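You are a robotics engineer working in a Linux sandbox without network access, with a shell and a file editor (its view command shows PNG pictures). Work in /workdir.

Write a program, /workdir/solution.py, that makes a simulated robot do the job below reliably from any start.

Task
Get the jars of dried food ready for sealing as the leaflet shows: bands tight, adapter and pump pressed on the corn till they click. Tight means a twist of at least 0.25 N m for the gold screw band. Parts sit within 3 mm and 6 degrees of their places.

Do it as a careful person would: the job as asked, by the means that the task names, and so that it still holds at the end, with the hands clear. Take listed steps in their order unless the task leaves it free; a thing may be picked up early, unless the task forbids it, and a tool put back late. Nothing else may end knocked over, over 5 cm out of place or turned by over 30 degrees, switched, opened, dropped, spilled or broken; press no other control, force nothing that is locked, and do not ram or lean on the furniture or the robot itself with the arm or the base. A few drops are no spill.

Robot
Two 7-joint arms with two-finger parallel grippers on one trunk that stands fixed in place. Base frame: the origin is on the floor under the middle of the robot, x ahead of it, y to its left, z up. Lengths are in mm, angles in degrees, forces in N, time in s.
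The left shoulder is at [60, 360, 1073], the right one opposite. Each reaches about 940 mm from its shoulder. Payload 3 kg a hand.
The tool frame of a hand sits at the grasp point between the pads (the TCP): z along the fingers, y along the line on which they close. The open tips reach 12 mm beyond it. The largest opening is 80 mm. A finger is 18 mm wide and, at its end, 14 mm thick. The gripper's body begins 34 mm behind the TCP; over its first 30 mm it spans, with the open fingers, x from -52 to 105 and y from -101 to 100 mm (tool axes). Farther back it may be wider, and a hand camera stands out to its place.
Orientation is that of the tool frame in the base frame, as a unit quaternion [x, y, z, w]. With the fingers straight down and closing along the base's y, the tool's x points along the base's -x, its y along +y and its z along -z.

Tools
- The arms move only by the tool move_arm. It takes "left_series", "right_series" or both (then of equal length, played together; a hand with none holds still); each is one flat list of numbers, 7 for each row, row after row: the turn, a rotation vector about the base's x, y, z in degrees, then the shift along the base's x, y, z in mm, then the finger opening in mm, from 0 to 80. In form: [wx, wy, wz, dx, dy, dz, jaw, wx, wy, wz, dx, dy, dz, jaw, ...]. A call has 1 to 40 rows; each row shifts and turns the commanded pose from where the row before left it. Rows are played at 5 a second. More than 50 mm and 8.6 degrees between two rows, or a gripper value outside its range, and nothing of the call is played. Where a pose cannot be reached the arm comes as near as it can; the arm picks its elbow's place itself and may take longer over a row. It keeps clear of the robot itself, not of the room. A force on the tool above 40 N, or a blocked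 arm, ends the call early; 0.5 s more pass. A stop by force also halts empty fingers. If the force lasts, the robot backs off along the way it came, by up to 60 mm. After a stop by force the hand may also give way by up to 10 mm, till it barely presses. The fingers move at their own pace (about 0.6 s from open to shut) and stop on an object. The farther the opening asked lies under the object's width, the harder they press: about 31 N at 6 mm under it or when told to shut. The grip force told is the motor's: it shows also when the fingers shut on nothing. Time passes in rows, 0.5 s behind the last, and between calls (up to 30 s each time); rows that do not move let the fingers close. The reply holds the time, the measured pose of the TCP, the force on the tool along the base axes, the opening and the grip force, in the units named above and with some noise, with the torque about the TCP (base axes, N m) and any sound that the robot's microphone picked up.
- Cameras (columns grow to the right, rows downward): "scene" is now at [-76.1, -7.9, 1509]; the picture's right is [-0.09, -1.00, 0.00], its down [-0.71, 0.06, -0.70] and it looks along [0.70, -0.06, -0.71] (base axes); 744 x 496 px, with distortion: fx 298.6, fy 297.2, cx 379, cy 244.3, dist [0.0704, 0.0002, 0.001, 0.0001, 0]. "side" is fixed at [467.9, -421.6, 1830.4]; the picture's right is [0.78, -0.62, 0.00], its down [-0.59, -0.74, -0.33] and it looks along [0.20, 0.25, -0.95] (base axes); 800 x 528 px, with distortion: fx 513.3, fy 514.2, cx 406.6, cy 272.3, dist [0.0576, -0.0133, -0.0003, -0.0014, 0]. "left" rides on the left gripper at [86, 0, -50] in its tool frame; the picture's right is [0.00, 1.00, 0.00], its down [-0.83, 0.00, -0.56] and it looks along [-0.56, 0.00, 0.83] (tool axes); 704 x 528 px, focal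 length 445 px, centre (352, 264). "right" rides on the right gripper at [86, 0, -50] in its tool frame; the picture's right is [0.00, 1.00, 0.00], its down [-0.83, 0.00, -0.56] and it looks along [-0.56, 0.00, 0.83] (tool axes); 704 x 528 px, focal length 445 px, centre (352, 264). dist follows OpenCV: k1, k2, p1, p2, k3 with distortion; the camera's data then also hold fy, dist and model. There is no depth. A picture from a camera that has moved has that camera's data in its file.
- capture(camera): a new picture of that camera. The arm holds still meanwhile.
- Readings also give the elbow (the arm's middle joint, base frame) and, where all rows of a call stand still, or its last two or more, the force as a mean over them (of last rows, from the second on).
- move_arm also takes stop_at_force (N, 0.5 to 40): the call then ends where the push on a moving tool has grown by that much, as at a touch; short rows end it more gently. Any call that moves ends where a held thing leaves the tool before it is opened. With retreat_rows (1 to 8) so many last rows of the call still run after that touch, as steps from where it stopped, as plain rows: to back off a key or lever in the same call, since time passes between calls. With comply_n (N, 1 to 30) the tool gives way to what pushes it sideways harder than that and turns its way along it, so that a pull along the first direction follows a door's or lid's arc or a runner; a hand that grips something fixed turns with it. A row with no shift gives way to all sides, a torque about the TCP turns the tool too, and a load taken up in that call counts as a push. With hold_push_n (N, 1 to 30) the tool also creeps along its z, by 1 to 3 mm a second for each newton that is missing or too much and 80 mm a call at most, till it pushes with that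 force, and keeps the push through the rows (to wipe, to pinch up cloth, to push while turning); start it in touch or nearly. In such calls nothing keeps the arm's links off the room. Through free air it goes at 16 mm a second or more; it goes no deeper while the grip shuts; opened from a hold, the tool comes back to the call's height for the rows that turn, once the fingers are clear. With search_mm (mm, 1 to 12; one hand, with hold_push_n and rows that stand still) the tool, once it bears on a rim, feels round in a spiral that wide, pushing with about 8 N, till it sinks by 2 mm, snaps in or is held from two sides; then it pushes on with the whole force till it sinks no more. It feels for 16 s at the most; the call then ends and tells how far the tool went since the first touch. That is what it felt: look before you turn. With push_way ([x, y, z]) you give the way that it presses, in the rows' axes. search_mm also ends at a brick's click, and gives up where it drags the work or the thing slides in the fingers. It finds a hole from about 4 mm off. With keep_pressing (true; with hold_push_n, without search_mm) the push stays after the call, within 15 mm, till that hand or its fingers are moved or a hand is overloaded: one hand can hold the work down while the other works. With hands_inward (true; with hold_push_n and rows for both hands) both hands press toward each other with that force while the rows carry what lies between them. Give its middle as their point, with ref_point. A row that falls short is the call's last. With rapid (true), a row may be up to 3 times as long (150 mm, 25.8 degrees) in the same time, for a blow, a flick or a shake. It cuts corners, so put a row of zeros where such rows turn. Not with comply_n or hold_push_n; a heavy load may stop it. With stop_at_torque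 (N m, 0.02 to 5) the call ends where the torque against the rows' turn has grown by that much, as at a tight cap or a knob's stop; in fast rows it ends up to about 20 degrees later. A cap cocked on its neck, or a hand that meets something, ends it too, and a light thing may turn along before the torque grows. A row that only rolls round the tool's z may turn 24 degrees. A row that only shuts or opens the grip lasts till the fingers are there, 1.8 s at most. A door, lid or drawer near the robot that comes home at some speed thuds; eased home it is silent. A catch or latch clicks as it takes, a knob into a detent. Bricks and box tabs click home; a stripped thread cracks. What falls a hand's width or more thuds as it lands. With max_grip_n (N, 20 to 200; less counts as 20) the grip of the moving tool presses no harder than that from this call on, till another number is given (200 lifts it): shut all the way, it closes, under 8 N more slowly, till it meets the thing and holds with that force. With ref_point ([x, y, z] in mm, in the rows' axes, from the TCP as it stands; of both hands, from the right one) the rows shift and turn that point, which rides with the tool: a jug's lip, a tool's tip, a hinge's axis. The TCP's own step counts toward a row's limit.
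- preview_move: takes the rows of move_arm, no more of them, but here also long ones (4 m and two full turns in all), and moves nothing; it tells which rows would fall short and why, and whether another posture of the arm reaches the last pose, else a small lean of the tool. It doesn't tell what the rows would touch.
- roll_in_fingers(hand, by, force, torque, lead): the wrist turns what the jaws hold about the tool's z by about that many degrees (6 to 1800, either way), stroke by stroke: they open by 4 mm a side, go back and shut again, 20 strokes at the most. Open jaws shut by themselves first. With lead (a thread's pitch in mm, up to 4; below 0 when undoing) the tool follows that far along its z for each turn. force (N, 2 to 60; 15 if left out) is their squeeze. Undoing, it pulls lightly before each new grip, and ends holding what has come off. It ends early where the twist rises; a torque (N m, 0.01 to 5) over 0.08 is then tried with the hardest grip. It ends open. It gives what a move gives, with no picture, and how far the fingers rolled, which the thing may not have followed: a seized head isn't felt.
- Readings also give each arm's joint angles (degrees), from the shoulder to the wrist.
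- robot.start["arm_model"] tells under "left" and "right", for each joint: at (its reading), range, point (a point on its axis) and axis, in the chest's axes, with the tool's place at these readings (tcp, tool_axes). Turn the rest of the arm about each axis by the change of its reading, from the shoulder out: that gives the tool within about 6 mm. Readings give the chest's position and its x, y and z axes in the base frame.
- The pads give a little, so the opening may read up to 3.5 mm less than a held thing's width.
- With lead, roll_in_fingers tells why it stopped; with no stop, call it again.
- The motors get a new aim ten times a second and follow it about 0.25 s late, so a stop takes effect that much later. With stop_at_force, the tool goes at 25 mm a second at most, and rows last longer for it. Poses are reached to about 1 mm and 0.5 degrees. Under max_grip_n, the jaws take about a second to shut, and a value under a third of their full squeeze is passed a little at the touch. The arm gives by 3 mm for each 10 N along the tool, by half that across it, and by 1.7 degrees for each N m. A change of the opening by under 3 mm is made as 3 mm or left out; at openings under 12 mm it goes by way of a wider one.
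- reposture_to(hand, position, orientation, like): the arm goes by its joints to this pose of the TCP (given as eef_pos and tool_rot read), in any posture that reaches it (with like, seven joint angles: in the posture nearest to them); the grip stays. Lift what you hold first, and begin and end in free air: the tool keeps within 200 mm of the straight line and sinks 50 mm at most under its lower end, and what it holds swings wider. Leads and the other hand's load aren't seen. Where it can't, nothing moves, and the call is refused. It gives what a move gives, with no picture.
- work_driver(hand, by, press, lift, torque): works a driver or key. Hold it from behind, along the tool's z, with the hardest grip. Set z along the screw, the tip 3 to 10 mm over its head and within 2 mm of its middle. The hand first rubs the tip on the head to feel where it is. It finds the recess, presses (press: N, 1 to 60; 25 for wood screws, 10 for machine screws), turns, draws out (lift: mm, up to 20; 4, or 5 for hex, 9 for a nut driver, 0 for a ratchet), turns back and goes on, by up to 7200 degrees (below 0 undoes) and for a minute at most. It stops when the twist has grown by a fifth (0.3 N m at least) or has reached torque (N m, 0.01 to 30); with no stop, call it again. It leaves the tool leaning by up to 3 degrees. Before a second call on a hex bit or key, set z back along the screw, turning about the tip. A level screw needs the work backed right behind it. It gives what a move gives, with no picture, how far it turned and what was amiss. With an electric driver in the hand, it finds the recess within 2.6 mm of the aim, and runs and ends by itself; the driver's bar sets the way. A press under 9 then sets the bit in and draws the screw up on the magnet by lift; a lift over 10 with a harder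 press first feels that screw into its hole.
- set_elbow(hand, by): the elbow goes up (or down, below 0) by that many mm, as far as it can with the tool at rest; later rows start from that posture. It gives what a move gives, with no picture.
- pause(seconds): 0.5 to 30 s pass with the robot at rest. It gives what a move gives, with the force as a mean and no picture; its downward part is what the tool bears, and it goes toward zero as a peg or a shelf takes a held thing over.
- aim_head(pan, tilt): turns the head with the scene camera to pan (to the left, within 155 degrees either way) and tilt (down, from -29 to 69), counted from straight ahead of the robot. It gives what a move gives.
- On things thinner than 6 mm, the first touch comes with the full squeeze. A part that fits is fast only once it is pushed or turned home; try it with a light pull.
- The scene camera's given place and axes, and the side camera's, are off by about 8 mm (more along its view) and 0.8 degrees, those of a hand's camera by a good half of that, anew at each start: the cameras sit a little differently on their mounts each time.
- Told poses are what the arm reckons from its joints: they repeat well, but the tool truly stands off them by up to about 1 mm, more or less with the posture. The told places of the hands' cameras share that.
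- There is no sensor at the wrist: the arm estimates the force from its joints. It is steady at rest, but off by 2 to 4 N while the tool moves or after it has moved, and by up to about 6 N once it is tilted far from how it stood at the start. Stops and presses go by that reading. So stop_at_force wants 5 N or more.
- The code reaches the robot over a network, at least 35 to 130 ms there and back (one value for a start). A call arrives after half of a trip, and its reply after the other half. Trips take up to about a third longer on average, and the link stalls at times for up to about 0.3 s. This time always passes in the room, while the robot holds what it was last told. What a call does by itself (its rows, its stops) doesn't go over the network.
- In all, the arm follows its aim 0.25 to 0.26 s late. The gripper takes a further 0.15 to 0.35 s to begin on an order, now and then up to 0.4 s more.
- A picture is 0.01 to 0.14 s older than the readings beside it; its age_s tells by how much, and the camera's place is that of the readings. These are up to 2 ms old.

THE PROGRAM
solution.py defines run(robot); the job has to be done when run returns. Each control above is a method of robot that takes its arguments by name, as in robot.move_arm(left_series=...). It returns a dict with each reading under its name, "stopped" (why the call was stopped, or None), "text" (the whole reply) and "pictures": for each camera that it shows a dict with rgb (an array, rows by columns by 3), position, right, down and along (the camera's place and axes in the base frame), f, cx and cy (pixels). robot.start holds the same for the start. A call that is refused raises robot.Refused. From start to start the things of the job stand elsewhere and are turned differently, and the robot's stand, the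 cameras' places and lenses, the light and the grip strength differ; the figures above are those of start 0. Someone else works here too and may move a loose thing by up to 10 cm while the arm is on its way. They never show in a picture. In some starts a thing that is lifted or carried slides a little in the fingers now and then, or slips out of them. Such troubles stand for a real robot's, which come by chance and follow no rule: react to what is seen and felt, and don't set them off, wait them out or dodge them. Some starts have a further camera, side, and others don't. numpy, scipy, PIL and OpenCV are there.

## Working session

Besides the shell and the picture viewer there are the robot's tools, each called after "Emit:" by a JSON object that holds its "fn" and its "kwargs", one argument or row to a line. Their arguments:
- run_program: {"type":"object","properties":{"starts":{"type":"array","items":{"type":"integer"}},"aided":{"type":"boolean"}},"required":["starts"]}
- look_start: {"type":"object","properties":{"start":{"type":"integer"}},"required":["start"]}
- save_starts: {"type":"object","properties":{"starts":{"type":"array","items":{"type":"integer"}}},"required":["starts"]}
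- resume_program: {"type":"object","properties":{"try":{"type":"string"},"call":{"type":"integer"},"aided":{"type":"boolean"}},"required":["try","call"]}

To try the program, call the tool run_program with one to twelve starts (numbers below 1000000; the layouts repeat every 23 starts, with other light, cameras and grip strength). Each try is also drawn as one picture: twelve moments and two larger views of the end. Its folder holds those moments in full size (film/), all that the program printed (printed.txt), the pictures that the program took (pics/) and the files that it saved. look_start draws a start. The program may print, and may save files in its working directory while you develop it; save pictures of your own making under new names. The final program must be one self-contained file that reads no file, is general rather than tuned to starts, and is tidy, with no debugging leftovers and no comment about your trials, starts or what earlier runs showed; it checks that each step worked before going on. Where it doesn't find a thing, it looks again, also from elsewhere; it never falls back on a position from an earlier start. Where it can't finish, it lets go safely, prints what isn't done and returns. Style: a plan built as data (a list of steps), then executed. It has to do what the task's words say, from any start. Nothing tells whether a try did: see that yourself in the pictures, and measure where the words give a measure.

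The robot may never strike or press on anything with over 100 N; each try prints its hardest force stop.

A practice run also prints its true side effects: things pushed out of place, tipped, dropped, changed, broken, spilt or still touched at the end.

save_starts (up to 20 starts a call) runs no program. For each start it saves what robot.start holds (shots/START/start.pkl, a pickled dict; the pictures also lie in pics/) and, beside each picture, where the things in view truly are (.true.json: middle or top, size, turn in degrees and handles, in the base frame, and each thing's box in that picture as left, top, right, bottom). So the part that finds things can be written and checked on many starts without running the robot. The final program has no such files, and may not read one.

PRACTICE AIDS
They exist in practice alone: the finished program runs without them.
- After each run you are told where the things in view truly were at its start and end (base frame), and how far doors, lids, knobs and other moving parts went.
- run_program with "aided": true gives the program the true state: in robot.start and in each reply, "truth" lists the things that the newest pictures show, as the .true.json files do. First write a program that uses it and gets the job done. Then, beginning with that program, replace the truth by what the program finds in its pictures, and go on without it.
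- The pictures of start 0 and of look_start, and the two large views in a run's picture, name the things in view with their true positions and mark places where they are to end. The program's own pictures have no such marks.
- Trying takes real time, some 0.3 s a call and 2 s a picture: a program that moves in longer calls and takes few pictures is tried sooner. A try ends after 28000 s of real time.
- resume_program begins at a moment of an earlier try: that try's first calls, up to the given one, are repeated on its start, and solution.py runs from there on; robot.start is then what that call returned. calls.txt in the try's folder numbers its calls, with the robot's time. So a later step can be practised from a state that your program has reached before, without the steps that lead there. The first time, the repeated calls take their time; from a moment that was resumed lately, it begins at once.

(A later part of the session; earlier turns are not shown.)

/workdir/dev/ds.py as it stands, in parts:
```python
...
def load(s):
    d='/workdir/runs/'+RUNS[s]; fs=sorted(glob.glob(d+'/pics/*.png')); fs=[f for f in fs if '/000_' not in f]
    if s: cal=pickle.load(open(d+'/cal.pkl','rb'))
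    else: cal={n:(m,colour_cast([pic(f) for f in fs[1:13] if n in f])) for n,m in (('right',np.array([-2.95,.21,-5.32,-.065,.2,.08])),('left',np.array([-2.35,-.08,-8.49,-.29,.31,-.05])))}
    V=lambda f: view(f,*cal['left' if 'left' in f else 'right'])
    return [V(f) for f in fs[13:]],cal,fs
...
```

```bash
cd /workdir; awk '$2>330 && $2<470' runs/051_start110/calls.txt | tr '\n' ';' | cut -c1-3000; echo; python - <<'E'
import json,glob
ps=sorted(glob.glob('/workdir/runs/051_start110/pics/*.json'))
print(json.load(open(ps[200])).keys())
for p in ps:
    n=int(p.split('/')[-1][:3])
    if 195<n<275 and 'right' in p.split('/')[-1]:
        j=json.load(open(p)); print(p.split('/')[-1], [round(x) for x in j['position']], end=' | ')
E
grep -l "lid slipped" runs/*/printed.txt; grep -h "slipped out" runs/0[345]*/printed.txt | sed 's/.*: //' | sort | uniq -c
```

```text
157 332.1 s move_arm;158 332.1 s capture;159 333.9 s move_arm;160 334.9 s move_arm;161 336.9 s move_arm;162 339.2 s move_arm;163 339.9 s move_arm;164 340.9 s move_arm;165 343.0 s move_arm;166 343.1 s capture;167 348.5 s move_arm;168 351.8 s move_arm;169 351.9 s capture;170 355.4 s move_arm;171 357.2 s move_arm;172 358.1 s move_arm;173 364.5 s move_arm;174 364.5 s capture;175 366.0 s move_arm;176 367.1 s move_arm;177 368.5 s move_arm;178 369.8 s move_arm;179 376.0 s move_arm;180 379.8 s move_arm;181 379.8 s capture;182 381.6 s move_arm;183 382.6 s move_arm;184 384.7 s move_arm;185 386.0 s move_arm;186 386.8 s move_arm;187 387.7 s move_arm;188 389.6 s move_arm;189 389.7 s capture;190 393.5 s move_arm;191 393.5 s capture;192 397.1 s move_arm;193 398.9 s move_arm;194 399.8 s move_arm;195 403.6 s move_arm;196 403.7 s capture;197 405.5 s move_arm;198 407.1 s move_arm;199 408.4 s move_arm;200 409.8 s move_arm;201 409.8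 s capture;202 414.2 s move_arm;203 414.2 s capture;204 417.9 s move_arm;205 419.9 s move_arm;206 420.8 s move_arm;207 424.1 s move_arm;208 425.4 s move_arm;209 428.8 s move_arm;210 428.9 s capture;211 434.1 s move_arm;212 438.9 s move_arm;213 439.0 s capture;214 443.0 s move_arm;215 443.0 s capture;216 447.0 s move_arm;217 447.0 s capture;218 449.0 s move_arm;219 449.0 s capture;220 459.7 s move_arm;221 464.3 s move_arm;222 464.3 s capture;223 468.3 s move_arm;224 468.3 s capture;

dict_keys(['position', 'right', 'down', 'along', 'f', 'cx', 'cy', 'age_s'])
197_right.json [717, -110, 978] | 213_right.json [713, -215, 984] | 222_right.json [714, -217, 984] | 224_right.json [680, -428, 881] | 229_right.json [591, -82, 981] | 235_right.json [586, -88, 983] | 237_right.json [567, -417, 882] | 245_right.json [731, -141, 1134] | 258_right.json [747, -207, 1106] | 260_right.json [565, -369, 1106] | 262_right.json [741, -537, 1106] | 264_right.json [610, -440, 1115] | runs/051_start110/printed.txt
      4 the adapter slipped out of the fingers
      2 the beets slipped out of the fingers
      1 the corn slipped out of the fingers
      1 the lid slipped out of the fingers
      1 the peas slipped out of the fingers
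      5 the pump slipped out of the fingers
```

```bash
cd /workdir; python - <<'E'
from PIL import Image, ImageDraw
ns=['224','229','235','237','245','258']
im=Image.new('RGB',(704*3,528*2))
for i,n in enumerate(ns):
    f=Image.open(f'/workdir/runs/051_start110/pics/{n}_right.png').convert('RGB'); ImageDraw.Draw(f).text((4,4),n,fill='yellow')
    im.paste(f,(704*(i%3),528*(i//3)))
im.resize((1584,792)).save('/workdir/dev/t110.png')
E
```

```text
(no output)
```

View /workdir/dev/t110.png

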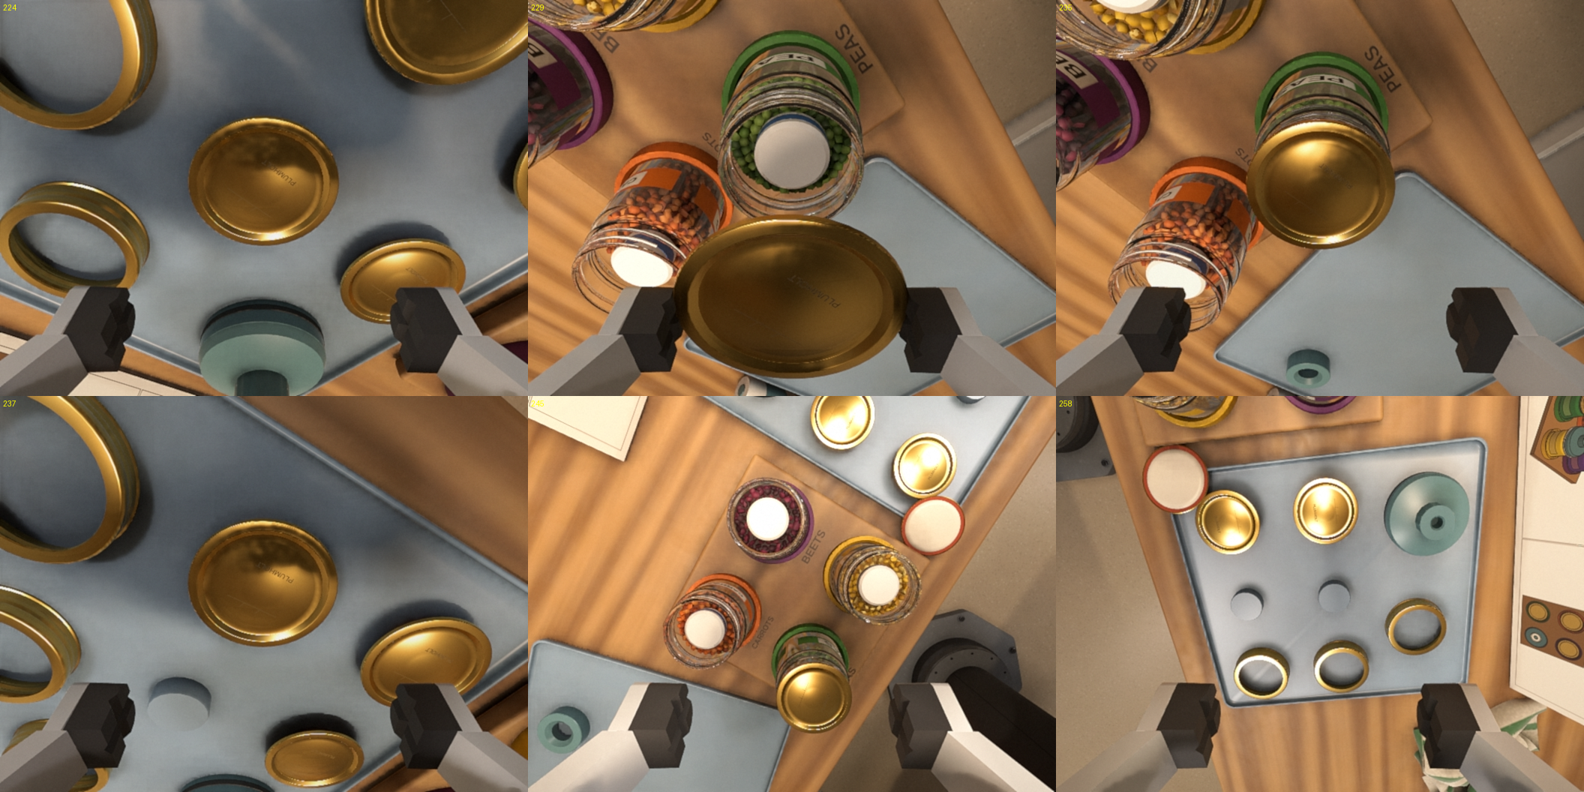

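```bash
cd /workdir; md5sum solution.py
```

```text
a0abea5c2ea7bad759498ae309975758  solution.py
```

Emit:
{"fn": "run_program", "kwargs": {
  "starts": [112,113,114,115,116,117,118,119,120,121,122]
}}

```text
start 112: the program ran to its end; ended at 982 s after 437 calls; force stops 0; side effects: none; picture: runs/052_start112/film.png
truly, at the start (base frame, mm): jar holder middle [712.0, -120.0, 758.0], turned -7.0 degrees; jar of dried corn middle [535.0, 71.0, 793.0], turned -109.0 degrees; oxygen absorber middle [530.0, 290.0, 752.0], turned -90.0 degrees; gold jar lid middle [541.0, -325.0, 758.0], turned -90.0 degrees; jar of dried peas middle [533.0, 200.0, 793.0], turned -46.0 degrees; oxygen absorber middle [588.0, 311.0, 752.0], turned 167.0 degrees; gold jar lid middle [541.0, -425.0, 758.0], turned -90.0 degrees; jar of dried carrots middle [645.0, 85.0, 793.0], turned -90.0 degrees; oxygen absorber middle [722.0, 218.0, 752.0], turned 169.0 degrees; gold jar lid middle [645.0, -325.0, 758.0], turned -90.0 degrees; jar of dried beets middle [645.0, 185.0, 793.0], turned -90.0 degrees; oxygen absorber middle [742.0, 301.0, 752.0], turned -116.0 degrees; gold jar lid middle [645.0, -425.0, 758.0], turned -90.0 degrees; gold screw band middle [541.0, -525.0, 753.0], turned -90.0 degrees; gold screw band middle [645.0, -525.0, 753.0], turned -90.0 degrees; gold screw band middle [746.0, -451.0, 753.0], turned -139.0 degrees
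truly, at the end (base frame, mm): jar holder middle [678.0, -115.0, 758.0], turned -7.0 degrees; jar of dried corn middle [728.0, -177.0, 808.0], turned -119.0 degrees; oxygen absorber middle [629.0, -49.0, 835.0], turned -9.0 degrees; gold jar lid middle [743.0, -63.0, 857.0], turned -126.0 degrees; jar of dried peas middle [613.0, -161.0, 808.0], turned -120.0 degrees; oxygen absorber middle [742.0, -63.0, 835.0], turned -175.0 degrees; gold jar lid middle [728.0, -177.0, 857.0], turned -77.0 degrees; jar of dried carrots middle [629.0, -48.0, 808.0], turned -121.0 degrees; oxygen absorber middle [613.0, -161.0, 835.0], turned 156.0 degrees; gold jar lid middle [629.0, -48.0, 857.0], turned 170.0 degrees; jar of dried beets middle [742.0, -63.0, 808.0], turned 145.0 degrees; oxygen absorber middle [727.0, -178.0, 835.0], turned 125.0 degrees; gold jar lid middle [613.0, -161.0, 857.0], turned -115.0 degrees; gold screw band middle [742.0, -63.0, 852.0], turned -40.0 degrees; gold screw band middle [629.0, -48.0, 852.0], turned -45.0 degrees; gold screw band middle [613.0, -161.0, 852.0], turned -78.0 degrees
The jars are ready for sealing.

start 113: the program ran to its end; ended at 934 s after 436 calls; force stops 0; side effects: none; picture: runs/052_start113/film.png
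truly, at the start (base frame, mm): jar holder middle [663.0, -117.0, 758.0], turned -85.0 degrees; jar of dried corn middle [591.0, 85.0, 793.0], turned -90.0 degrees; oxygen absorber middle [512.0, 161.0, 748.0], turned -11.0 degrees; gold jar lid middle [586.0, -329.0, 758.0], turned -88.0 degrees; jar of dried peas middle [591.0, 185.0, 793.0], turned -90.0 degrees; oxygen absorber middle [555.0, 317.0, 752.0], turned 20.0 degrees; gold jar lid middle [590.0, -429.0, 758.0], turned -88.0 degrees; jar of dried carrots middle [695.0, 85.0, 793.0], turned -90.0 degrees; oxygen absorber middle [717.0, 318.0, 752.0], turned 78.0 degrees; gold jar lid middle [690.0, -325.0, 758.0], turned -88.0 degrees; jar of dried beets middle [695.0, 185.0, 793.0], turned -90.0 degrees; oxygen absorber middle [787.0, 227.0, 752.0], turned 35.0 degrees; gold jar lid middle [694.0, -425.0, 758.0], turned -88.0 degrees; gold screw band middle [593.0, -529.0, 753.0], turned -88.0 degrees; gold screw band middle [718.0, -520.0, 753.0], turned -53.0 degrees; gold screw band middle [817.0, -525.0, 753.0], turned 93.0 degrees
truly, at the end (base frame, mm): jar holder middle [663.0, -117.0, 758.0], turned -85.0 degrees; jar of dried corn middle [612.0, -179.0, 808.0], turned 179.0 degrees; gold jar lid middle [727.0, -169.0, 857.0], turned 171.0 degrees; jar of dried peas middle [603.0, -65.0, 808.0], turned -150.0 degrees; oxygen absorber middle [727.0, -168.0, 835.0], turned 177.0 degrees; gold jar lid middle [612.0, -179.0, 857.0], turned -79.0 degrees; jar of dried carrots middle [718.0, -56.0, 808.0], turned 178.0 degrees; oxygen absorber middle [719.0, -55.0, 835.0], turned 105.0 degrees; gold jar lid middle [718.0, -55.0, 857.0], turned 175.0 degrees; jar of dried beets middle [727.0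, -169.0, 808.0], turned 87.0 degrees; oxygen absorber middle [603.0, -65.0, 835.0], turned 15.0 degrees; gold jar lid middle [603.0, -65.0, 857.0], turned -126.0 degrees; gold screw band middle [718.0, -56.0, 852.0], turned 76.0 degrees; gold screw band middle [603.0, -65.0, 852.0], turned -68.0 degrees; gold screw band middle [727.0, -169.0, 852.0], turned 175.0 degrees; teal jar adapter middle [612.0, -179.0, 866.0], turned -69.0 degrees
The jars are ready for sealing.

start 114: the program ran to its end; ended at 892 s after 425 calls; force stops 0; side effects: none; picture: runs/052_start114/film.png
truly, at the start (base frame, mm): jar holder middle [821.0, -160.0, 758.0], turned -176.0 degrees; jar of dried corn middle [641.0, 35.0, 793.0], turned -90.0 degrees; oxygen absorber middle [645.0, 223.0, 752.0], turned 81.0 degrees; gold jar lid middle [621.0, -374.0, 758.0], turned -86.0 degrees; jar of dried peas middle [641.0, 135.0, 793.0], turned -90.0 degrees; oxygen absorber middle [700.0, 240.0, 752.0], turned -90.0 degrees; gold jar lid middle [628.0, -474.0, 758.0], turned -86.0 degrees; jar of dried carrots middle [745.0, 35.0, 793.0], turned -90.0 degrees; oxygen absorber middle [759.0, 253.0, 752.0], turned -10.0 degrees; gold jar lid middle [724.0, -366.0, 758.0], turned -86.0 degrees; jar of dried beets middle [745.0, 135.0, 793.0], turned -90.0 degrees; oxygen absorber middle [873.0, 252.0, 752.0], turned 110.0 degrees; gold jar lid middle [732.0, -466.0, 758.0], turned -86.0 degrees; gold screw band middle [636.0, -573.0, 753.0], turned -86.0 degrees; gold screw band middle [740.0, -565.0, 753.0], turned -86.0 degrees; gold screw band middle [860.0, -512.0, 753.0], turned -137.0 degrees
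truly, at the end (base frame, mm): jar holder middle [646.0, -154.0, 758.0], turned -176.0 degrees; jar of dried corn middle [585.0, -103.0, 808.0], turned -80.0 degrees; oxygen absorber middle [700.0, -97.0, 835.0], turned 155.0 degrees; gold jar lid middle [592.0, -219.0, 857.0], turned -120.0 degrees; jar of dried peas middle [700.0, -97.0, 808.0], turned 144.0 degrees; oxygen absorber middle [584.0, -103.0, 835.0], turned -100.0 degrees; gold jar lid middle [585.0, -103.0, 857.0], turned -76.0 degrees; jar of dried carrots middle [707.0, -211.0, 808.0], turned -80.0 degrees; oxygen absorber middle [706.0, -211.0, 835.0], turned -166.0 degrees; gold jar lid middle [707.0, -210.0, 857.0], turned 180.0 degrees; jar of dried beets middle [592.0, -219.0, 808.0], turned 84.0 degrees; oxygen absorber middle [593.0, -220.0, 835.0], turned 76.0 degrees; gold jar lid middle [700.0, -96.0, 857.0], turned -111.0 degrees; gold screw band middle [707.0, -211.0, 852.0], turned -25.0 degrees; gold screw band middle [700.0, -97.0, 852.0], turned -47.0 degrees; gold screw band middle [592.0, -219.0, 852.0], turned -28.0 degrees
stand the carrots in the holder: the carrots slipped out of the fingers
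The jars are ready for sealing.

start 115: the program ran to its end; ended at 824 s after 390 calls; force stops 0; side effects: none; picture: runs/052_start115/film.png
truly, at the start (base frame, mm): jar holder middle [724.0, -129.0, 758.0], turned -1.0 degrees; jar of dried corn middle [591.0, 85.0, 793.0], turned -90.0 degrees; oxygen absorber middle [580.0, 290.0, 752.0], turned -90.0 degrees; gold jar lid middle [591.0, -325.0, 758.0], turned -90.0 degrees; jar of dried peas middle [571.0, 185.0, 793.0], turned -165.0 degrees; oxygen absorber middle [668.0, 317.0, 752.0], turned -152.0 degrees; gold jar lid middle [591.0, -425.0, 758.0], turned -90.0 degrees; jar of dried carrots middle [695.0, 85.0, 793.0], turned -90.0 degrees; oxygen absorber middle [770.0, 214.0, 752.0], turned 8.0 degrees; gold jar lid middle [695.0, -325.0, 758.0], turned -90.0 degrees; jar of dried beets middle [695.0, 185.0, 793.0], turned -90.0 degrees; oxygen absorber middle [884.0, 196.0, 748.0], turned -153.0 degrees; gold jar lid middle [695.0, -425.0, 758.0], turned -90.0 degrees; gold screw band middle [591.0, -525.0, 753.0], turned -90.0 degrees; gold screw band middle [695.0, -525.0, 753.0], turned -90.0 degrees; gold screw band middle [801.0, -437.0, 753.0], turned -81.0 degrees
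truly, at the end (base frame, mm): jar holder middle [678.0, -108.0, 758.0], turned -1.0 degrees; jar of dried corn middle [735.0, -165.0, 808.0], turned -161.0 degrees; oxygen absorber middle [733.0, -166.0, 835.0], turned 90.0 degrees; gold jar lid middle [737.0, -50.0, 857.0], turned -120.0 degrees; jar of dried peas middle [619.0, -162.0, 808.0], turned 108.0 degrees; oxygen absorber middle [623.0, -46.0, 835.0], turned -139.0 degrees; gold jar lid middle [734.0, -165.0, 857.0], turned -81.0 degrees; jar of dried carrots middle [623.0, -46.0, 808.0], turned -127.0 degrees; oxygen absorber middle [620.0, -161.0, 835.0], turned -59.0 degrees; gold jar lid middle [623.0, -46.0, 857.0], turned 171.0 degrees; jar of dried beets middle [737.0, -50.0, 808.0], turned 169.0 degrees; oxygen absorber middle [737.0, -50.0, 835.0], turned 93.0 degrees; gold jar lid middle [619.0, -162.0, 857.0], turned -118.0 degrees; gold screw band middle [737.0, -50.0, 852.0], turned -32.0 degrees; gold screw band middle [619.0, -162.0, 852.0], turned -53.0 degrees; gold screw band middle [623.0, -46.0, 852.0], turned -17.0 degrees
stand the corn in the holder: the corn is not to be seen where it was
The jars are ready for sealing.

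start 116: the program ran to its end; ended at 815 s after 403 calls; force stops 0; side effects: none; picture: runs/052_start116/film.png
truly, at the start (base frame, mm): jar holder middle [738.0, -176.0, 758.0], turned -87.0 degrees; jar of dried corn middle [591.0, 35.0, 793.0], turned -90.0 degrees; oxygen absorber middle [510.0, 96.0, 748.0], turned -87.0 degrees; gold jar lid middle [572.0, -377.0, 758.0], turned -89.0 degrees; jar of dried peas middle [591.0, 135.0, 793.0], turned -90.0 degrees; oxygen absorber middle [633.0, 250.0, 752.0], turned -117.0 degrees; gold jar lid middle [573.0, -477.0, 758.0], turned -89.0 degrees; jar of dried carrots middle [695.0, 35.0, 793.0], turned -90.0 degrees; oxygen absorber middle [749.0, 207.0, 752.0], turned -87.0 degrees; gold jar lid middle [676.0, -376.0, 758.0], turned -89.0 degrees; jar of dried beets middle [695.0, 135.0, 793.0], turned -90.0 degrees; oxygen absorber middle [830.0, 243.0, 752.0], turned -145.0 degrees; gold jar lid middle [677.0, -476.0, 758.0], turned -89.0 degrees; gold screw band middle [574.0, -577.0, 753.0], turned -89.0 degrees; gold screw band middle [678.0, -576.0, 753.0], turned -89.0 degrees; gold screw band middle [780.0, -527.0, 753.0], turned -7.0 degrees
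truly, at the end (base frame, mm): jar holder middle [629.0, -155.0, 758.0], turned -86.0 degrees; jar of dried corn middle [579.0, -216.0, 808.0], turned -180.0 degrees; oxygen absorber middle [686.0, -95.0, 835.0], turned -148.0 degrees; gold jar lid middle [692.0, -209.0, 857.0], turned -118.0 degrees; jar of dried peas middle [572.0, -102.0, 808.0], turned -153.0 degrees; oxygen absorber middle [579.0, -217.0, 835.0], turned -157.0 degrees; gold jar lid middle [579.0, -216.0, 857.0], turned -69.0 degrees; jar of dried carrots middle [686.0, -95.0, 808.0], turned 178.0 degrees; oxygen absorber middle [572.0, -101.0, 835.0], turned 159.0 degrees; gold jar lid middle [686.0, -95.0, 857.0], turned -179.0 degrees; jar of dried beets middle [692.0, -209.0, 808.0], turned 81.0 degrees; oxygen absorber middle [692.0, -210.0, 835.0], turned 112.0 degrees; gold jar lid middle [572.0, -102.0, 857.0], turned -103.0 degrees; gold screw band middle [692.0, -209.0, 852.0], turned -33.0 degrees; gold screw band middle [686.0, -95.0, 852.0], turned -36.0 degrees; gold screw band middle [572.0, -102.0, 852.0], turned 75.0 degrees
bring the holder within reach: the jaws shut to 0 mm instead of 42 mm
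The jars are ready for sealing.

start 117: the program ran to its end; ended at 812 s after 407 calls; force stops 0; side effects: none; picture: runs/052_start117/film.png
truly, at the start (base frame, mm): jar holder middle [730.0, -65.0, 758.0], turned -90.0 degrees; jar of dried corn middle [591.0, 135.0, 793.0], turned -90.0 degrees; oxygen absorber middle [578.0, 361.0, 752.0], turned 66.0 degrees; gold jar lid middle [566.0, -280.0, 758.0], turned -86.0 degrees; jar of dried peas middle [591.0, 235.0, 793.0], turned -90.0 degrees; oxygen absorber middle [664.0, 313.0, 752.0], turned 104.0 degrees; gold jar lid middle [573.0, -380.0, 758.0], turned -86.0 degrees; jar of dried carrots middle [706.0, 123.0, 793.0], turned 17.0 degrees; oxygen absorber middle [769.0, 353.0, 752.0], turned 14.0 degrees; gold jar lid middle [670.0, -273.0, 758.0], turned -86.0 degrees; jar of dried beets middle [695.0, 235.0, 793.0], turned -90.0 degrees; oxygen absorber middle [837.0, 313.0, 752.0], turned 28.0 degrees; gold jar lid middle [677.0, -373.0, 758.0], turned -86.0 degrees; gold screw band middle [580.0, -480.0, 753.0], turned -86.0 degrees; gold screw band middle [684.0, -472.0, 753.0], turned -86.0 degrees; gold screw band middle [799.0, -463.0, 753.0], turned 1.0 degrees
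truly, at the end (base frame, mm): jar holder middle [701.0, -63.0, 758.0], turned -90.0 degrees; jar of dried corn middle [645.0, -120.0, 808.0], turned -131.0 degrees; oxygen absorber middle [761.0, -8.0, 835.0], turned 76.0 degrees; gold jar lid middle [760.0, -121.0, 857.0], turned 170.0 degrees; jar of dried peas middle [648.0, -5.0, 808.0], turned -141.0 degrees; oxygen absorber middle [648.0, -5.0, 835.0], turned 82.0 degrees; gold jar lid middle [646.0, -120.0, 857.0], turned -77.0 degrees; jar of dried carrots middle [762.0, -7.0, 808.0], turned -92.0 degrees; oxygen absorber middle [645.0, -119.0, 835.0], turned 53.0 degrees; gold jar lid middle [762.0, -7.0, 857.0], turned -97.0 degrees; jar of dried beets middle [760.0, -122.0, 808.0], turned 97.0 degrees; oxygen absorber middle [760.0, -122.0, 835.0], turned -56.0 degrees; gold jar lid middle [647.0, -5.0, 857.0], turned -110.0 degrees; gold screw band middle [762.0, -7.0, 852.0], turned 160.0 degrees; gold screw band middle [648.0, -5.0, 852.0], turned 10.0 degrees; gold screw band middle [760.0, -122.0, 852.0], turned 152.0 degrees
screw a band on the peas: the band is not to be seen where it was
The jars are ready for sealing.

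start 118: the program ran to its end; ended at 966 s after 455 calls; force stops 0; side effects: none; picture: runs/052_start118/film.png
truly, at the start (base frame, mm): jar holder middle [709.0, -174.0, 758.0], turned -84.0 degrees; jar of dried corn middle [591.0, 35.0, 793.0], turned -90.0 degrees; oxygen absorber middle [510.0, 120.0, 748.0], turned -62.0 degrees; gold jar lid middle [592.0, -371.0, 758.0], turned -92.0 degrees; jar of dried peas middle [591.0, 135.0, 793.0], turned -90.0 degrees; oxygen absorber middle [579.0, 224.0, 752.0], turned -93.0 degrees; gold jar lid middle [589.0, -471.0, 758.0], turned -92.0 degrees; jar of dried carrots middle [695.0, 35.0, 793.0], turned -90.0 degrees; oxygen absorber middle [720.0, 240.0, 752.0], turned -90.0 degrees; gold jar lid middle [696.0, -374.0, 758.0], turned -92.0 degrees; jar of dried beets middle [695.0, 135.0, 793.0], turned -90.0 degrees; oxygen absorber middle [820.0, 221.0, 752.0], turned 60.0 degrees; gold jar lid middle [693.0, -474.0, 758.0], turned -92.0 degrees; gold screw band middle [587.0, -571.0, 753.0], turned -92.0 degrees; gold screw band middle [690.0, -574.0, 753.0], turned -92.0 degrees; gold screw band middle [804.0, -533.0, 753.0], turned -167.0 degrees
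truly, at the end (base frame, mm): jar holder middle [614.0, -177.0, 758.0], turned -84.0 degrees; jar of dried corn middle [566.0, -241.0, 808.0], turned 80.0 degrees; oxygen absorber middle [679.0, -229.0, 835.0], turned 50.0 degrees; gold jar lid middle [680.0, -228.0, 857.0], turned -121.0 degrees; jar of dried peas middle [554.0, -126.0, 808.0], turned -152.0 degrees; oxygen absorber middle [565.0, -242.0, 835.0], turned 151.0 degrees; gold jar lid middle [566.0, -240.0, 857.0], turned -76.0 degrees; jar of dried carrots middle [668.0, -114.0, 808.0], turned 145.0 degrees; oxygen absorber middle [553.0, -127.0, 835.0], turned -152.0 degrees; gold jar lid middle [668.0, -114.0, 857.0], turned 145.0 degrees; jar of dried beets middle [679.0, -228.0, 808.0], turned 82.0 degrees; oxygen absorber middle [668.0, -114.0, 835.0], turned -25.0 degrees; gold jar lid middle [554.0, -127.0, 857.0], turned -108.0 degrees; gold screw band middle [679.0, -228.0, 852.0], turned -34.0 degrees; gold screw band middle [668.0, -114.0, 852.0], turned -73.0 degrees; gold screw band middle [554.0, -126.0, 852.0], turned -47.0 degrees
press the pump into the adapter: the pump is not to be seen where it was
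take the hands clear: the left arm was stopped: stopped in row 16 (left hand): the arm was blocked (forearm on something outside); the commanded pose is now the measured one
take the hands clear: the left arm was stopped: stopped in row 3 (left hand): the arm was blocked (forearm on something outside); the commanded pose is now the measured one
take the hands clear: the left arm was stopped: stopped in row 3 (left hand): the arm was blocked (forearm on something outside); the commanded pose is now the measured one
take the hands clear: the left arm was stopped: stopped in row 3 (left hand): the arm was blocked (forearm on something outside); the commanded pose is now the measured one
The jars are ready for sealing.

start 119: the program ran to its end; ended at 1061 s after 501 calls; force stops 0; side effects: none; picture: runs/052_start119/film.png
truly, at the start (base frame, mm): jar holder middle [698.0, -13.0, 758.0], turned 176.0 degrees; jar of dried corn middle [570.0, 188.0, 793.0], turned -93.0 degrees; oxygen absorber middle [580.0, 390.0, 752.0], turned -90.0 degrees; gold jar lid middle [588.0, -217.0, 758.0], turned -93.0 degrees; jar of dried peas middle [591.0, 285.0, 793.0], turned -90.0 degrees; oxygen absorber middle [650.0, 390.0, 752.0], turned -90.0 degrees; gold jar lid middle [582.0, -317.0, 758.0], turned -93.0 degrees; jar of dried carrots middle [695.0, 185.0, 793.0], turned -90.0 degrees; oxygen absorber middle [778.0, 304.0, 752.0], turned -131.0 degrees; gold jar lid middle [692.0, -223.0, 758.0], turned -93.0 degrees; jar of dried beets middle [695.0, 285.0, 793.0], turned -90.0 degrees; oxygen absorber middle [837.0, 382.0, 752.0], turned 126.0 degrees; gold jar lid middle [686.0, -323.0, 758.0], turned -93.0 degrees; gold screw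 band middle [576.0, -417.0, 753.0], turned -93.0 degrees; gold screw band middle [680.0, -423.0, 753.0], turned -93.0 degrees; gold screw band middle [791.0, -422.0, 753.0], turned 42.0 degrees
truly, at the end (base frame, mm): jar holder middle [679.0, -16.0, 758.0], turned 175.0 degrees; jar of dried corn middle [626.0, 44.0, 808.0], turned -83.0 degrees; oxygen absorber middle [730.0, -79.0, 835.0], turned 124.0 degrees; gold jar lid middle [617.0, -72.0, 857.0], turned -125.0 degrees; jar of dried peas middle [741.0, 33.0, 808.0], turned -43.0 degrees; oxygen absorber middle [626.0, 43.0, 835.0], turned -82.0 degrees; gold jar lid middle [626.0, 44.0, 857.0], turned -77.0 degrees; jar of dried carrots middle [731.0, -80.0, 808.0], turned -166.0 degrees; oxygen absorber middle [741.0, 34.0, 835.0], turned -145.0 degrees; gold jar lid middle [731.0, -80.0, 857.0], turned 180.0 degrees; jar of dried beets middle [617.0, -71.0, 808.0], turned -113.0 degrees; oxygen absorber middle [617.0, -71.0, 835.0], turned 54.0 degrees; gold jar lid middle [741.0, 33.0, 857.0], turned -38.0 degrees; gold screw band middle [731.0, -80.0, 852.0], turned -45.0 degrees; gold screw band middle [741.0, 33.0, 852.0], turned 48.0 degrees; gold screw band middle [617.0, -71.0, 852.0], turned 103.0 degrees
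stand the carrots in the holder: the carrots is not to be seen where it was
The jars are ready for sealing.

start 120: the program ran to its end; ended at 834 s after 401 calls; force stops 0; side effects: none; picture: runs/052_start120/film.png
truly, at the start (base frame, mm): jar holder middle [742.0, 28.0, 758.0], turned -97.0 degrees; jar of dried corn middle [641.0, 235.0, 793.0], turned -90.0 degrees; oxygen absorber middle [557.0, 457.0, 748.0], turned 50.0 degrees; gold jar lid middle [612.0, -177.0, 758.0], turned -89.0 degrees; jar of dried peas middle [641.0, 335.0, 793.0], turned -90.0 degrees; oxygen absorber middle [658.0, 426.0, 752.0], turned 124.0 degrees; gold jar lid middle [613.0, -277.0, 758.0], turned -89.0 degrees; jar of dried carrots middle [745.0, 235.0, 793.0], turned -90.0 degrees; oxygen absorber middle [760.0, 425.0, 752.0], turned 8.0 degrees; gold jar lid middle [716.0, -176.0, 758.0], turned -89.0 degrees; jar of dried beets middle [745.0, 335.0, 793.0], turned -90.0 degrees; oxygen absorber middle [848.0, 407.0, 752.0], turned 83.0 degrees; gold jar lid middle [717.0, -276.0, 758.0], turned -89.0 degrees; gold screw band middle [596.0, -377.0, 753.0], turned -119.0 degrees; gold screw band middle [718.0, -376.0, 753.0], turned -89.0 degrees; gold screw band middle [822.0, -374.0, 753.0], turned -89.0 degrees
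truly, at the end (base frame, mm): jar holder middle [648.0, 21.0, 758.0], turned -97.0 degrees; jar of dried corn middle [585.0, -29.0, 808.0], turned -134.0 degrees; oxygen absorber middle [714.0, 70.0, 835.0], turned -23.0 degrees; gold jar lid middle [699.0, -44.0, 857.0], turned -126.0 degrees; jar of dried peas middle [602.0, 85.0, 808.0], turned -135.0 degrees; oxygen absorber middle [585.0, -30.0, 835.0], turned 134.0 degrees; gold jar lid middle [715.0, 69.0, 857.0], turned -14.0 degrees; jar of dried carrots middle [715.0, 69.0, 808.0], turned -105.0 degrees; oxygen absorber middle [602.0, 85.0, 835.0], turned -8.0 degrees; gold jar lid middle [585.0, -29.0, 857.0], turned -119.0 degrees; jar of dried beets middle [699.0, -44.0, 808.0], turned 140.0 degrees; oxygen absorber middle [700.0, -44.0, 835.0], turned 71.0 degrees; gold jar lid middle [602.0, 85.0, 857.0], turned -120.0 degrees; gold screw band middle [699.0, -44.0, 852.0], turned -59.0 degrees; gold screw band middle [602.0, 85.0, 852.0], turned 31.0 degrees; gold screw band middle [715.0, 69.0, 852.0], turned 51.0 degrees
screw a band on the peas: the band is not to be seen where it was
The jars are ready for sealing.

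start 121: the program ran to its end; ended at 772 s after 391 calls; force stops 0; side effects: none; picture: runs/052_start121/film.png
truly, at the start (base frame, mm): jar holder middle [711.0, -21.0, 758.0], turned -93.0 degrees; jar of dried corn middle [540.0, 198.0, 793.0], turned -92.0 degrees; oxygen absorber middle [508.0, 413.0, 752.0], turned 157.0 degrees; gold jar lid middle [541.0, -225.0, 758.0], turned -90.0 degrees; jar of dried peas middle [544.0, 298.0, 793.0], turned -92.0 degrees; oxygen absorber middle [604.0, 389.0, 752.0], turned -105.0 degrees; gold jar lid middle [541.0, -325.0, 758.0], turned -90.0 degrees; jar of dried carrots middle [644.0, 194.0, 793.0], turned -92.0 degrees; oxygen absorber middle [677.0, 398.0, 752.0], turned -92.0 degrees; gold jar lid middle [645.0, -225.0, 758.0], turned -90.0 degrees; jar of dried beets middle [648.0, 294.0, 793.0], turned -92.0 degrees; oxygen absorber middle [747.0, 395.0, 752.0], turned -92.0 degrees; gold jar lid middle [645.0, -325.0, 758.0], turned -90.0 degrees; gold screw band middle [541.0, -425.0, 753.0], turned -90.0 degrees; gold screw band middle [645.0, -425.0, 753.0], turned -90.0 degrees; gold screw band middle [749.0, -425.0, 753.0], turned -90.0 degrees
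truly, at the end (base frame, mm): jar holder middle [627.0, 8.0, 758.0], turned -94.0 degrees; jar of dried corn middle [568.0, -46.0, 808.0], turned -131.0 degrees; oxygen absorber middle [681.0, -53.0, 835.0], turned 174.0 degrees; gold jar lid middle [682.0, -54.0, 857.0], turned -125.0 degrees; jar of dried peas middle [577.0, 71.0, 808.0], turned -131.0 degrees; oxygen absorber middle [577.0, 71.0, 835.0], turned -133.0 degrees; gold jar lid middle [692.0, 60.0, 857.0], turned -104.0 degrees; jar of dried carrots middle [692.0, 60.0, 808.0], turned -96.0 degrees; oxygen absorber middle [691.0, 61.0, 835.0], turned -124.0 degrees; gold jar lid middle [568.0, -45.0, 857.0], turned -119.0 degrees; jar of dried beets middle [681.0, -53.0, 808.0], turned -114.0 degrees; oxygen absorber middle [569.0, -47.0, 835.0], turned -83.0 degrees; gold jar lid middle [577.0, 71.0, 857.0], turned -121.0 degrees; gold screw band middle [681.0, -54.0, 852.0], turned -39.0 degrees; gold screw band middle [577.0, 71.0, 852.0], turned 44.0 degrees; gold screw band middle [692.0, 60.0, 852.0], turned 51.0 degrees
bring the holder within reach: the fingers met something on their way in
The jars are ready for sealing.

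start 122: the program ran to its end; ended at 1024 s after 494 calls; force stops 0; side effects: none; picture: runs/052_start122/film.png
truly, at the start (base frame, mm): jar holder middle [729.0, -15.0, 758.0], turned -84.0 degrees; jar of dried corn middle [656.0, 214.0, 793.0], turned 98.0 degrees; oxygen absorber middle [603.0, 429.0, 752.0], turned -6.0 degrees; gold jar lid middle [651.0, -216.0, 758.0], turned -90.0 degrees; jar of dried peas middle [646.0, 317.0, 793.0], turned 43.0 degrees; oxygen absorber middle [673.0, 406.0, 752.0], turned -102.0 degrees; gold jar lid middle [650.0, -316.0, 758.0], turned -90.0 degrees; jar of dried carrots middle [753.0, 201.0, 793.0], turned -88.0 degrees; oxygen absorber middle [770.0, 407.0, 752.0], turned -88.0 degrees; gold jar lid middle [755.0, -217.0, 758.0], turned -90.0 degrees; jar of dried beets middle [749.0, 301.0, 793.0], turned -88.0 degrees; oxygen absorber middle [882.0, 325.0, 752.0], turned -136.0 degrees; gold jar lid middle [754.0, -317.0, 758.0], turned -90.0 degrees; gold screw band middle [650.0, -416.0, 753.0], turned -90.0 degrees; gold screw band middle [754.0, -417.0, 753.0], turned -90.0 degrees; gold screw band middle [858.0, -418.0, 753.0], turned -90.0 degrees
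truly, at the end (base frame, mm): jar holder middle [680.0, -20.0, 758.0], turned -84.0 degrees; jar of dried corn middle [632.0, -84.0, 808.0], turned 18.0 degrees; oxygen absorber middle [735.0, 42.0, 835.0], turned 113.0 degrees; gold jar lid middle [746.0, -71.0, 857.0], turned -124.0 degrees; jar of dried peas middle [621.0, 31.0, 808.0], turned -9.0 degrees; oxygen absorber middle [633.0, -82.0, 835.0], turned -73.0 degrees; gold jar lid middle [632.0, -83.0, 857.0], turned -70.0 degrees; jar of dried carrots middle [734.0, 43.0, 808.0], turned 131.0 degrees; oxygen absorber middle [620.0, 31.0, 835.0], turned -43.0 degrees; gold jar lid middle [734.0, 42.0, 857.0], turned 100.0 degrees; jar of dried beets middle [746.0, -70.0, 808.0], turned 88.0 degrees; oxygen absorber middle [746.0, -71.0, 835.0], turned 167.0 degrees; gold jar lid middle [621.0, 31.0, 857.0], turned -113.0 degrees; gold screw band middle [734.0, 43.0, 852.0], turned -117.0 degrees; gold screw band middle [621.0, 31.0, 852.0], turned -38.0 degrees; gold screw band middle [746.0, -70.0, 852.0], turned 71.0 degrees
lay an absorber on the beets: the jaws shut to 0 mm instead of 34 mm
screw a band on the carrots: the band is not to be seen on the jar
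screw a band on the carrots: the band is not to be seen on the jar
The jars are ready for sealing.
```

```bash
cd /workdir; tail -75 runs/052_start118/calls.txt | tr '\n' ';' | sed 's/move_arm/m/g;s/capture/c/g'; echo; grep -l "blocked" runs/*/printed.txt; grep -c reposture runs/05[12]*/calls.txt | tr '\n' ' '; cat dev/ik.py; cat dev/tail.py
```

```text
381 779.0 s c;382 784.2 s m;383 785.3 s reposture_to;384 790.1 s m;385 790.1 s c;386 791.0 s reposture_to;387 795.0 s m;388 795.0 s c;389 795.9 s reposture_to;390 799.9 s m;391 800.0 s c;392 800.8 s reposture_to;393 802.8 s m;394 802.8 s c;395 812.4 s m;396 817.0 s m;397 817.1 s c;398 821.1 s m;399 821.2 s c;400 825.2 s m;401 825.3 s c;402 827.1 s m;403 827.2 s c;404 844.2 s m;405 847.0 s m;406 847.1 s c;407 850.8 s m;408 852.6 s m;409 853.6 s m;410 858.1 s m;411 859.8 s m;412 861.2 s m;413 862.6 s m;414 872.0 s m;415 872.1 s c;416 875.8 s m;417 877.5 s m;418 878.5 s m;419 884.5 s m;420 884.6 s c;421 885.9 s m;422 887.1 s m;423 889.3 s m;424 890.7 s m;425 892.9 s m;426 894.5 s m;427 895.9 s m;428 897.2 s m;429 897.3 s c;430 901.0 s m;431 902.2 s m;432 903.4 s m;433 904.5 s m;434 909.1 s reposture_to;435 913.7 s m;436 913.8 s c;437 919.0 s m;438 923.8 s m;439 923.9 s c;440 927.9 s m;441 928.0 s c;442 931.8 s m;443 931.9 s c;444 933.9 s m;445 934.0 s c;446 942.9 s m;447 947.5 s m;448 947.6 s c;449 951.6 s m;450 951.7 s c;451 955.7 s m;452 955.8 s c;453 957.6 s m;454 957.7 s c;455 966.3 s m;
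runs/011_start1/printed.txt
runs/011_start16/printed.txt
runs/011_start22/printed.txt
runs/052_start118/printed.txt
runs/051_start100/calls.txt:2 runs/051_start101/calls.txt:2 runs/051_start102/calls.txt:0 runs/051_start103/calls.txt:1 runs/051_start104/calls.txt:0 runs/051_start105/calls.txt:0 runs/051_start106/calls.txt:1 runs/051_start107/calls.txt:1 runs/051_start108/calls.txt:0 runs/051_start109/calls.txt:1 runs/051_start110/calls.txt:7 runs/051_start111/calls.txt:0 runs/052_start112/calls.txt:0 runs/052_start113/calls.txt:0 runs/052_start114/calls.txt:0 runs/052_start115/calls.txt:0 runs/052_start116/calls.txt:0 runs/052_start117/calls.txt:0 runs/052_start118/calls.txt:7 runs/052_start119/calls.txt:1 runs/052_start120/calls.txt:0 runs/052_start121/calls.txt:0 runs/052_start122/calls.txt:2 exec(open('/workdir/dev/lk.py').read())
def fk(name,q):
    m=_r.start['arm_model'][name]; R=np.eye(3); t=np.zeros(3); P=[]
    for a,p,x,v in zip(m['at'],np.array(m['point']),np.array(m['axis']),q):
        P.append(R@p+t); r=turn(x*(v-a)); t=t+R@(p-r@p); R=R@r
    c=np.array([0,0,1073.]); return Pose(R@np.array(m['tcp'])+t+c,R@np.array(m['tool_axes']).T),np.array(P)+c
def ik(name,pose,q0,w=1e-3):
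    m=_r.start['arm_model'][name]; lo,hi=np.array(m['range']).T; q0=np.clip(q0,lo+2.1,hi-2.1)
    def f(q):
        p,_=fk(name,q); return np.r_[p.position-pose.position,3*turn_between(p.rotation,pose.rotation),w*(q-q0)]
    r=least_squares(f,q0,bounds=(lo+2,hi-2)); return r.x,np.linalg.norm(r.fun[:6])
def follow(arm,q,poses):
    worst=0; ey=0
    for p in poses:
        q,e=ik(arm.name,p,q,.02); worst=max(worst,e); ey=max(ey,fk(arm.name,q)[1][3,1]*arm.side)
    return q,worst,ey


# ======== dev only ========
import json, traceback, time
np.set_printoptions(precision=1,suppress=True,linewidth=200)
LOG=None
def log(*a):
    global LOG
    LOG=LOG or open('log.txt','w'); print(*a,file=LOG,flush=True)
KIND={'gold jar lid':'lid','gold screw band':'band','oxygen absorber':'absorber','teal jar adapter':'adapter',**{'jar of dried '+f:f for f in FOODS}}
class Spy:
    def __init__(s,r):
        s.r=r; s.start=dict(r.start); s.Refused=r.Refused; s.n=0; s.truth=[]; s.looks=open('looks.jsonl','w')
        if 'left' not in (s.start.get('pictures') or {}) or 'right' not in s.start['pictures']: s.start['pictures']={k:{'rgb':np.full((9,9,3),99,np.uint8)} for k in ('left','right')}
    def __getattr__(s,n):
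        def f(**k):
            o=getattr(s.r,n)(**k); s.n+=1; s.last=o
            if n=='capture':
                s.truth=o.get('truth') or []; a={b.name:b for b in JOB.arms}.get(k['camera']); log(f' #{s.n} LOOK {k["camera"]}')
                if a: print(json.dumps(dict(n=s.n,arm=a.name,width=a.width,pose=[a.pose.position.tolist(),a.pose.rotation.tolist()],state=dump(JOB),truth=[{q:t[q] for q in t if q in('name','centre','yaw','size','tilt')} for t in s.truth]),default=lambda x:np.asarray(x).tolist()),file=s.looks,flush=True)
            else:
                h=k.get('hand') or ('left' if 'left_series' in k else 'right'); g=lambda q:np.array(o[h+'_'+q])
                opt={q:v for q,v in k.items() if 'series' not in q and q not in('push_way','position','orientation','like','hand')}
                extra=[l for l in o['text'].splitlines() if 'heard' in l or 'search' in l or 'felt' in l]
                log(f' #{s.n} {o["clock"]:.0f}s {h[0]} {n[:4]}{len(k.get(h+"_series",[]))//7}',*[f'{q}={v}' for q,v in opt.items()],g('eef_pos'),'F',g('contact_force').round().astype(int),'Tz %.2f w %.1f'%(g('wrist_torque')[2],g('gripper_width')),'j3 %d ey %d'%(g('joint angles')[2],g('elbow')[1]),(o['stopped'] or '').replace('stopped in ','').replace(' hand)',')').replace('the force on the tool changed by as much','TOUCH')[:46],*extra)
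            return o
        return f
def T2(t): return t and [t.kind,t.foot.tolist(),t.axis.tolist()]
def S2(s): return s and [s.middle.tolist(),float(s.yaw),list(map(float,s.half))]
def dump(job):
    sc=job.scene
    return dict(holder=S2(sc.holder),trays=[S2(t) for t in sc.trays],loose=[T2(t) for t in sc.loose],lid_stands=[T2(t) for t in sc.lid_stands],stacks={f:[T2(t) for t in s] for f,s in sc.stacks.items()},arms={a.name:dict(mount=a.mount.tolist(),cast=a.cast.tolist(),jaw=float(a.jaw),load=T2(a.load)) for a in job.arms})
def restore(job,d):
    T=lambda t: t and Thing(t[0],np.array(t[1]),np.array(t[2])); S=lambda s: s and Slab(np.array(s[0]),s[1],tuple(s[2])); sc=job.scene
    sc.holder=S(d['holder']); sc.trays=[S(t) for t in d['trays']]; sc.loose=[T(t) for t in d['loose']]; sc.lid_stands=[T(t) for t in d.get('lid_stands',[])]
    if 'stacks' in d: sc.stacks={f:[T(t) for t in s] for f,s in d['stacks'].items()}
    elif sc.holder:
        sc.set_holder(sc.holder)
        for f in FOODS: sc.stacks[f]+=[sc.place(k,f) for k in d['done'][f]]
    for a in job.arms:
        e=d['arms'][a.name]; a.mount=np.array(e['mount']); a.cast=np.array(e['cast'],np.float32); a.jaw=e['jaw']; a.load=T(e['load'])
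def err(t):
    c=[np.array(q['centre']) for q in SPY.truth if KIND.get(q['name'],'pump' if 'pump' in q['name'] else '')==t.kind]
    if not c: return ''
    e=min((t.middle-q for q in c),key=np.linalg.norm)
    return f'err {e}' if np.linalg.norm(e)<25 else ''
def show(t): return t and f'{t.kind} {t.middle} tilt {np.linalg.norm(swing(UP,t.axis)):.1f}@{bearing(t.axis):.0f} e{t.edges:.2f} c{t.colour:.2f} {err(t)}'
def hook(owner,name,after):
    f=owner[name] if isinstance(owner,dict) else getattr(owner,name)
    def g(*a,**k):
        o=f(*a,**k); after(o,*a,**k); return o
    owner.__setitem__(name,g) if isinstance(owner,dict) else setattr(owner,name,g)
G=globals()
hook(Job,'survey',lambda o,j,a,t: log('   survey',a.name,t,' '.join(f'{t.kind[:4]}{t.edges:.1f}'+(f'{t.middle}@{bearing(t.axis):.0f}' if t.kind=='pump' else '') for t in j.scene.loose if (t.middle[1]-j.scene.holder.middle[1])*a.side>0)))
hook(Job,'twist',lambda o,j,*a: log('   twist',('b',*a[1:]),'%.2f'%o))
hook(Trouble,'__init__',lambda o,s,m: log('   !! TROUBLE',m))
hook(G,'sight_band',lambda o,*a: log('   band',show(o)))
hook(G,'sight',lambda o,v,t,*a,**k: a==(7,) or log('   sight',show(o) or f'NONE {t.kind} {t.middle}',o and f'moved {o.middle-t.middle}'))
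hook(G,'find_tray',lambda o,*a: log('   tray',o[0].middle,o[0].yaw,round(o[1],2)))
hook(G,'plan_pull',lambda o,*a: log('   pull',o))
hook(G,'find_holder',lambda o,*a: log('   holder',o[0].middle,o[0].yaw,round(o[1],2)))
hook(G,'holder_under',lambda o,r: log('   holder_under',o.middle,round(o.yaw,1),len(r)))
hook(G,'calibrate',lambda o,*a: log('   cal',np.round(o[0],2).tolist(),o[1].middle,round(o[1].yaw,1),o[2],round(o[3],2)))
hook(G,'plan_grasp',lambda o,s,a,t,p: log('   grasp %.0f'%o.cost,o.arm and (o.arm.name,o.thing.middle,'lean %.0f roll %.0f'%(lean_of(o.pose),o.arm.wrist(o.pose)[1]))))
hook(Arm,'find_load',lambda o,a,v: log('   load',a.load.at(HOLDS[a.load.kind].grips[0][0]),'pitch %.1f'%np.degrees(np.arctan2(a.load.axis[0],-a.load.axis[2])),show(a.pose.carrying(a.load))))
_attempt=attempt
def attempt(job,step,refused):
    global JOB
    JOB=job
    if RESUME and step is PLAN[0]: restore(job,RESUME['state'])
    log(f'== {step.title} (call {SPY.n})'); print(json.dumps(dict(call=SPY.n,title=step.title,state=dump(job))),file=open('steps.jsonl','a'))
    try: ok=_attempt(job,step,refused)
    except Exception: print(traceback.format_exc()[-900:]); return False
    return ok
_run=run
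def run(robot):
    global SPY
    SPY=Spy(robot)
    if RESUME: SPY.n=RESUME['call']; del PLAN[:[s.title for s in PLAN].index(RESUME['title'])]
    if STOP: del PLAN[[STOP in s.title for s in PLAN].index(True):]
    _run(SPY)
```

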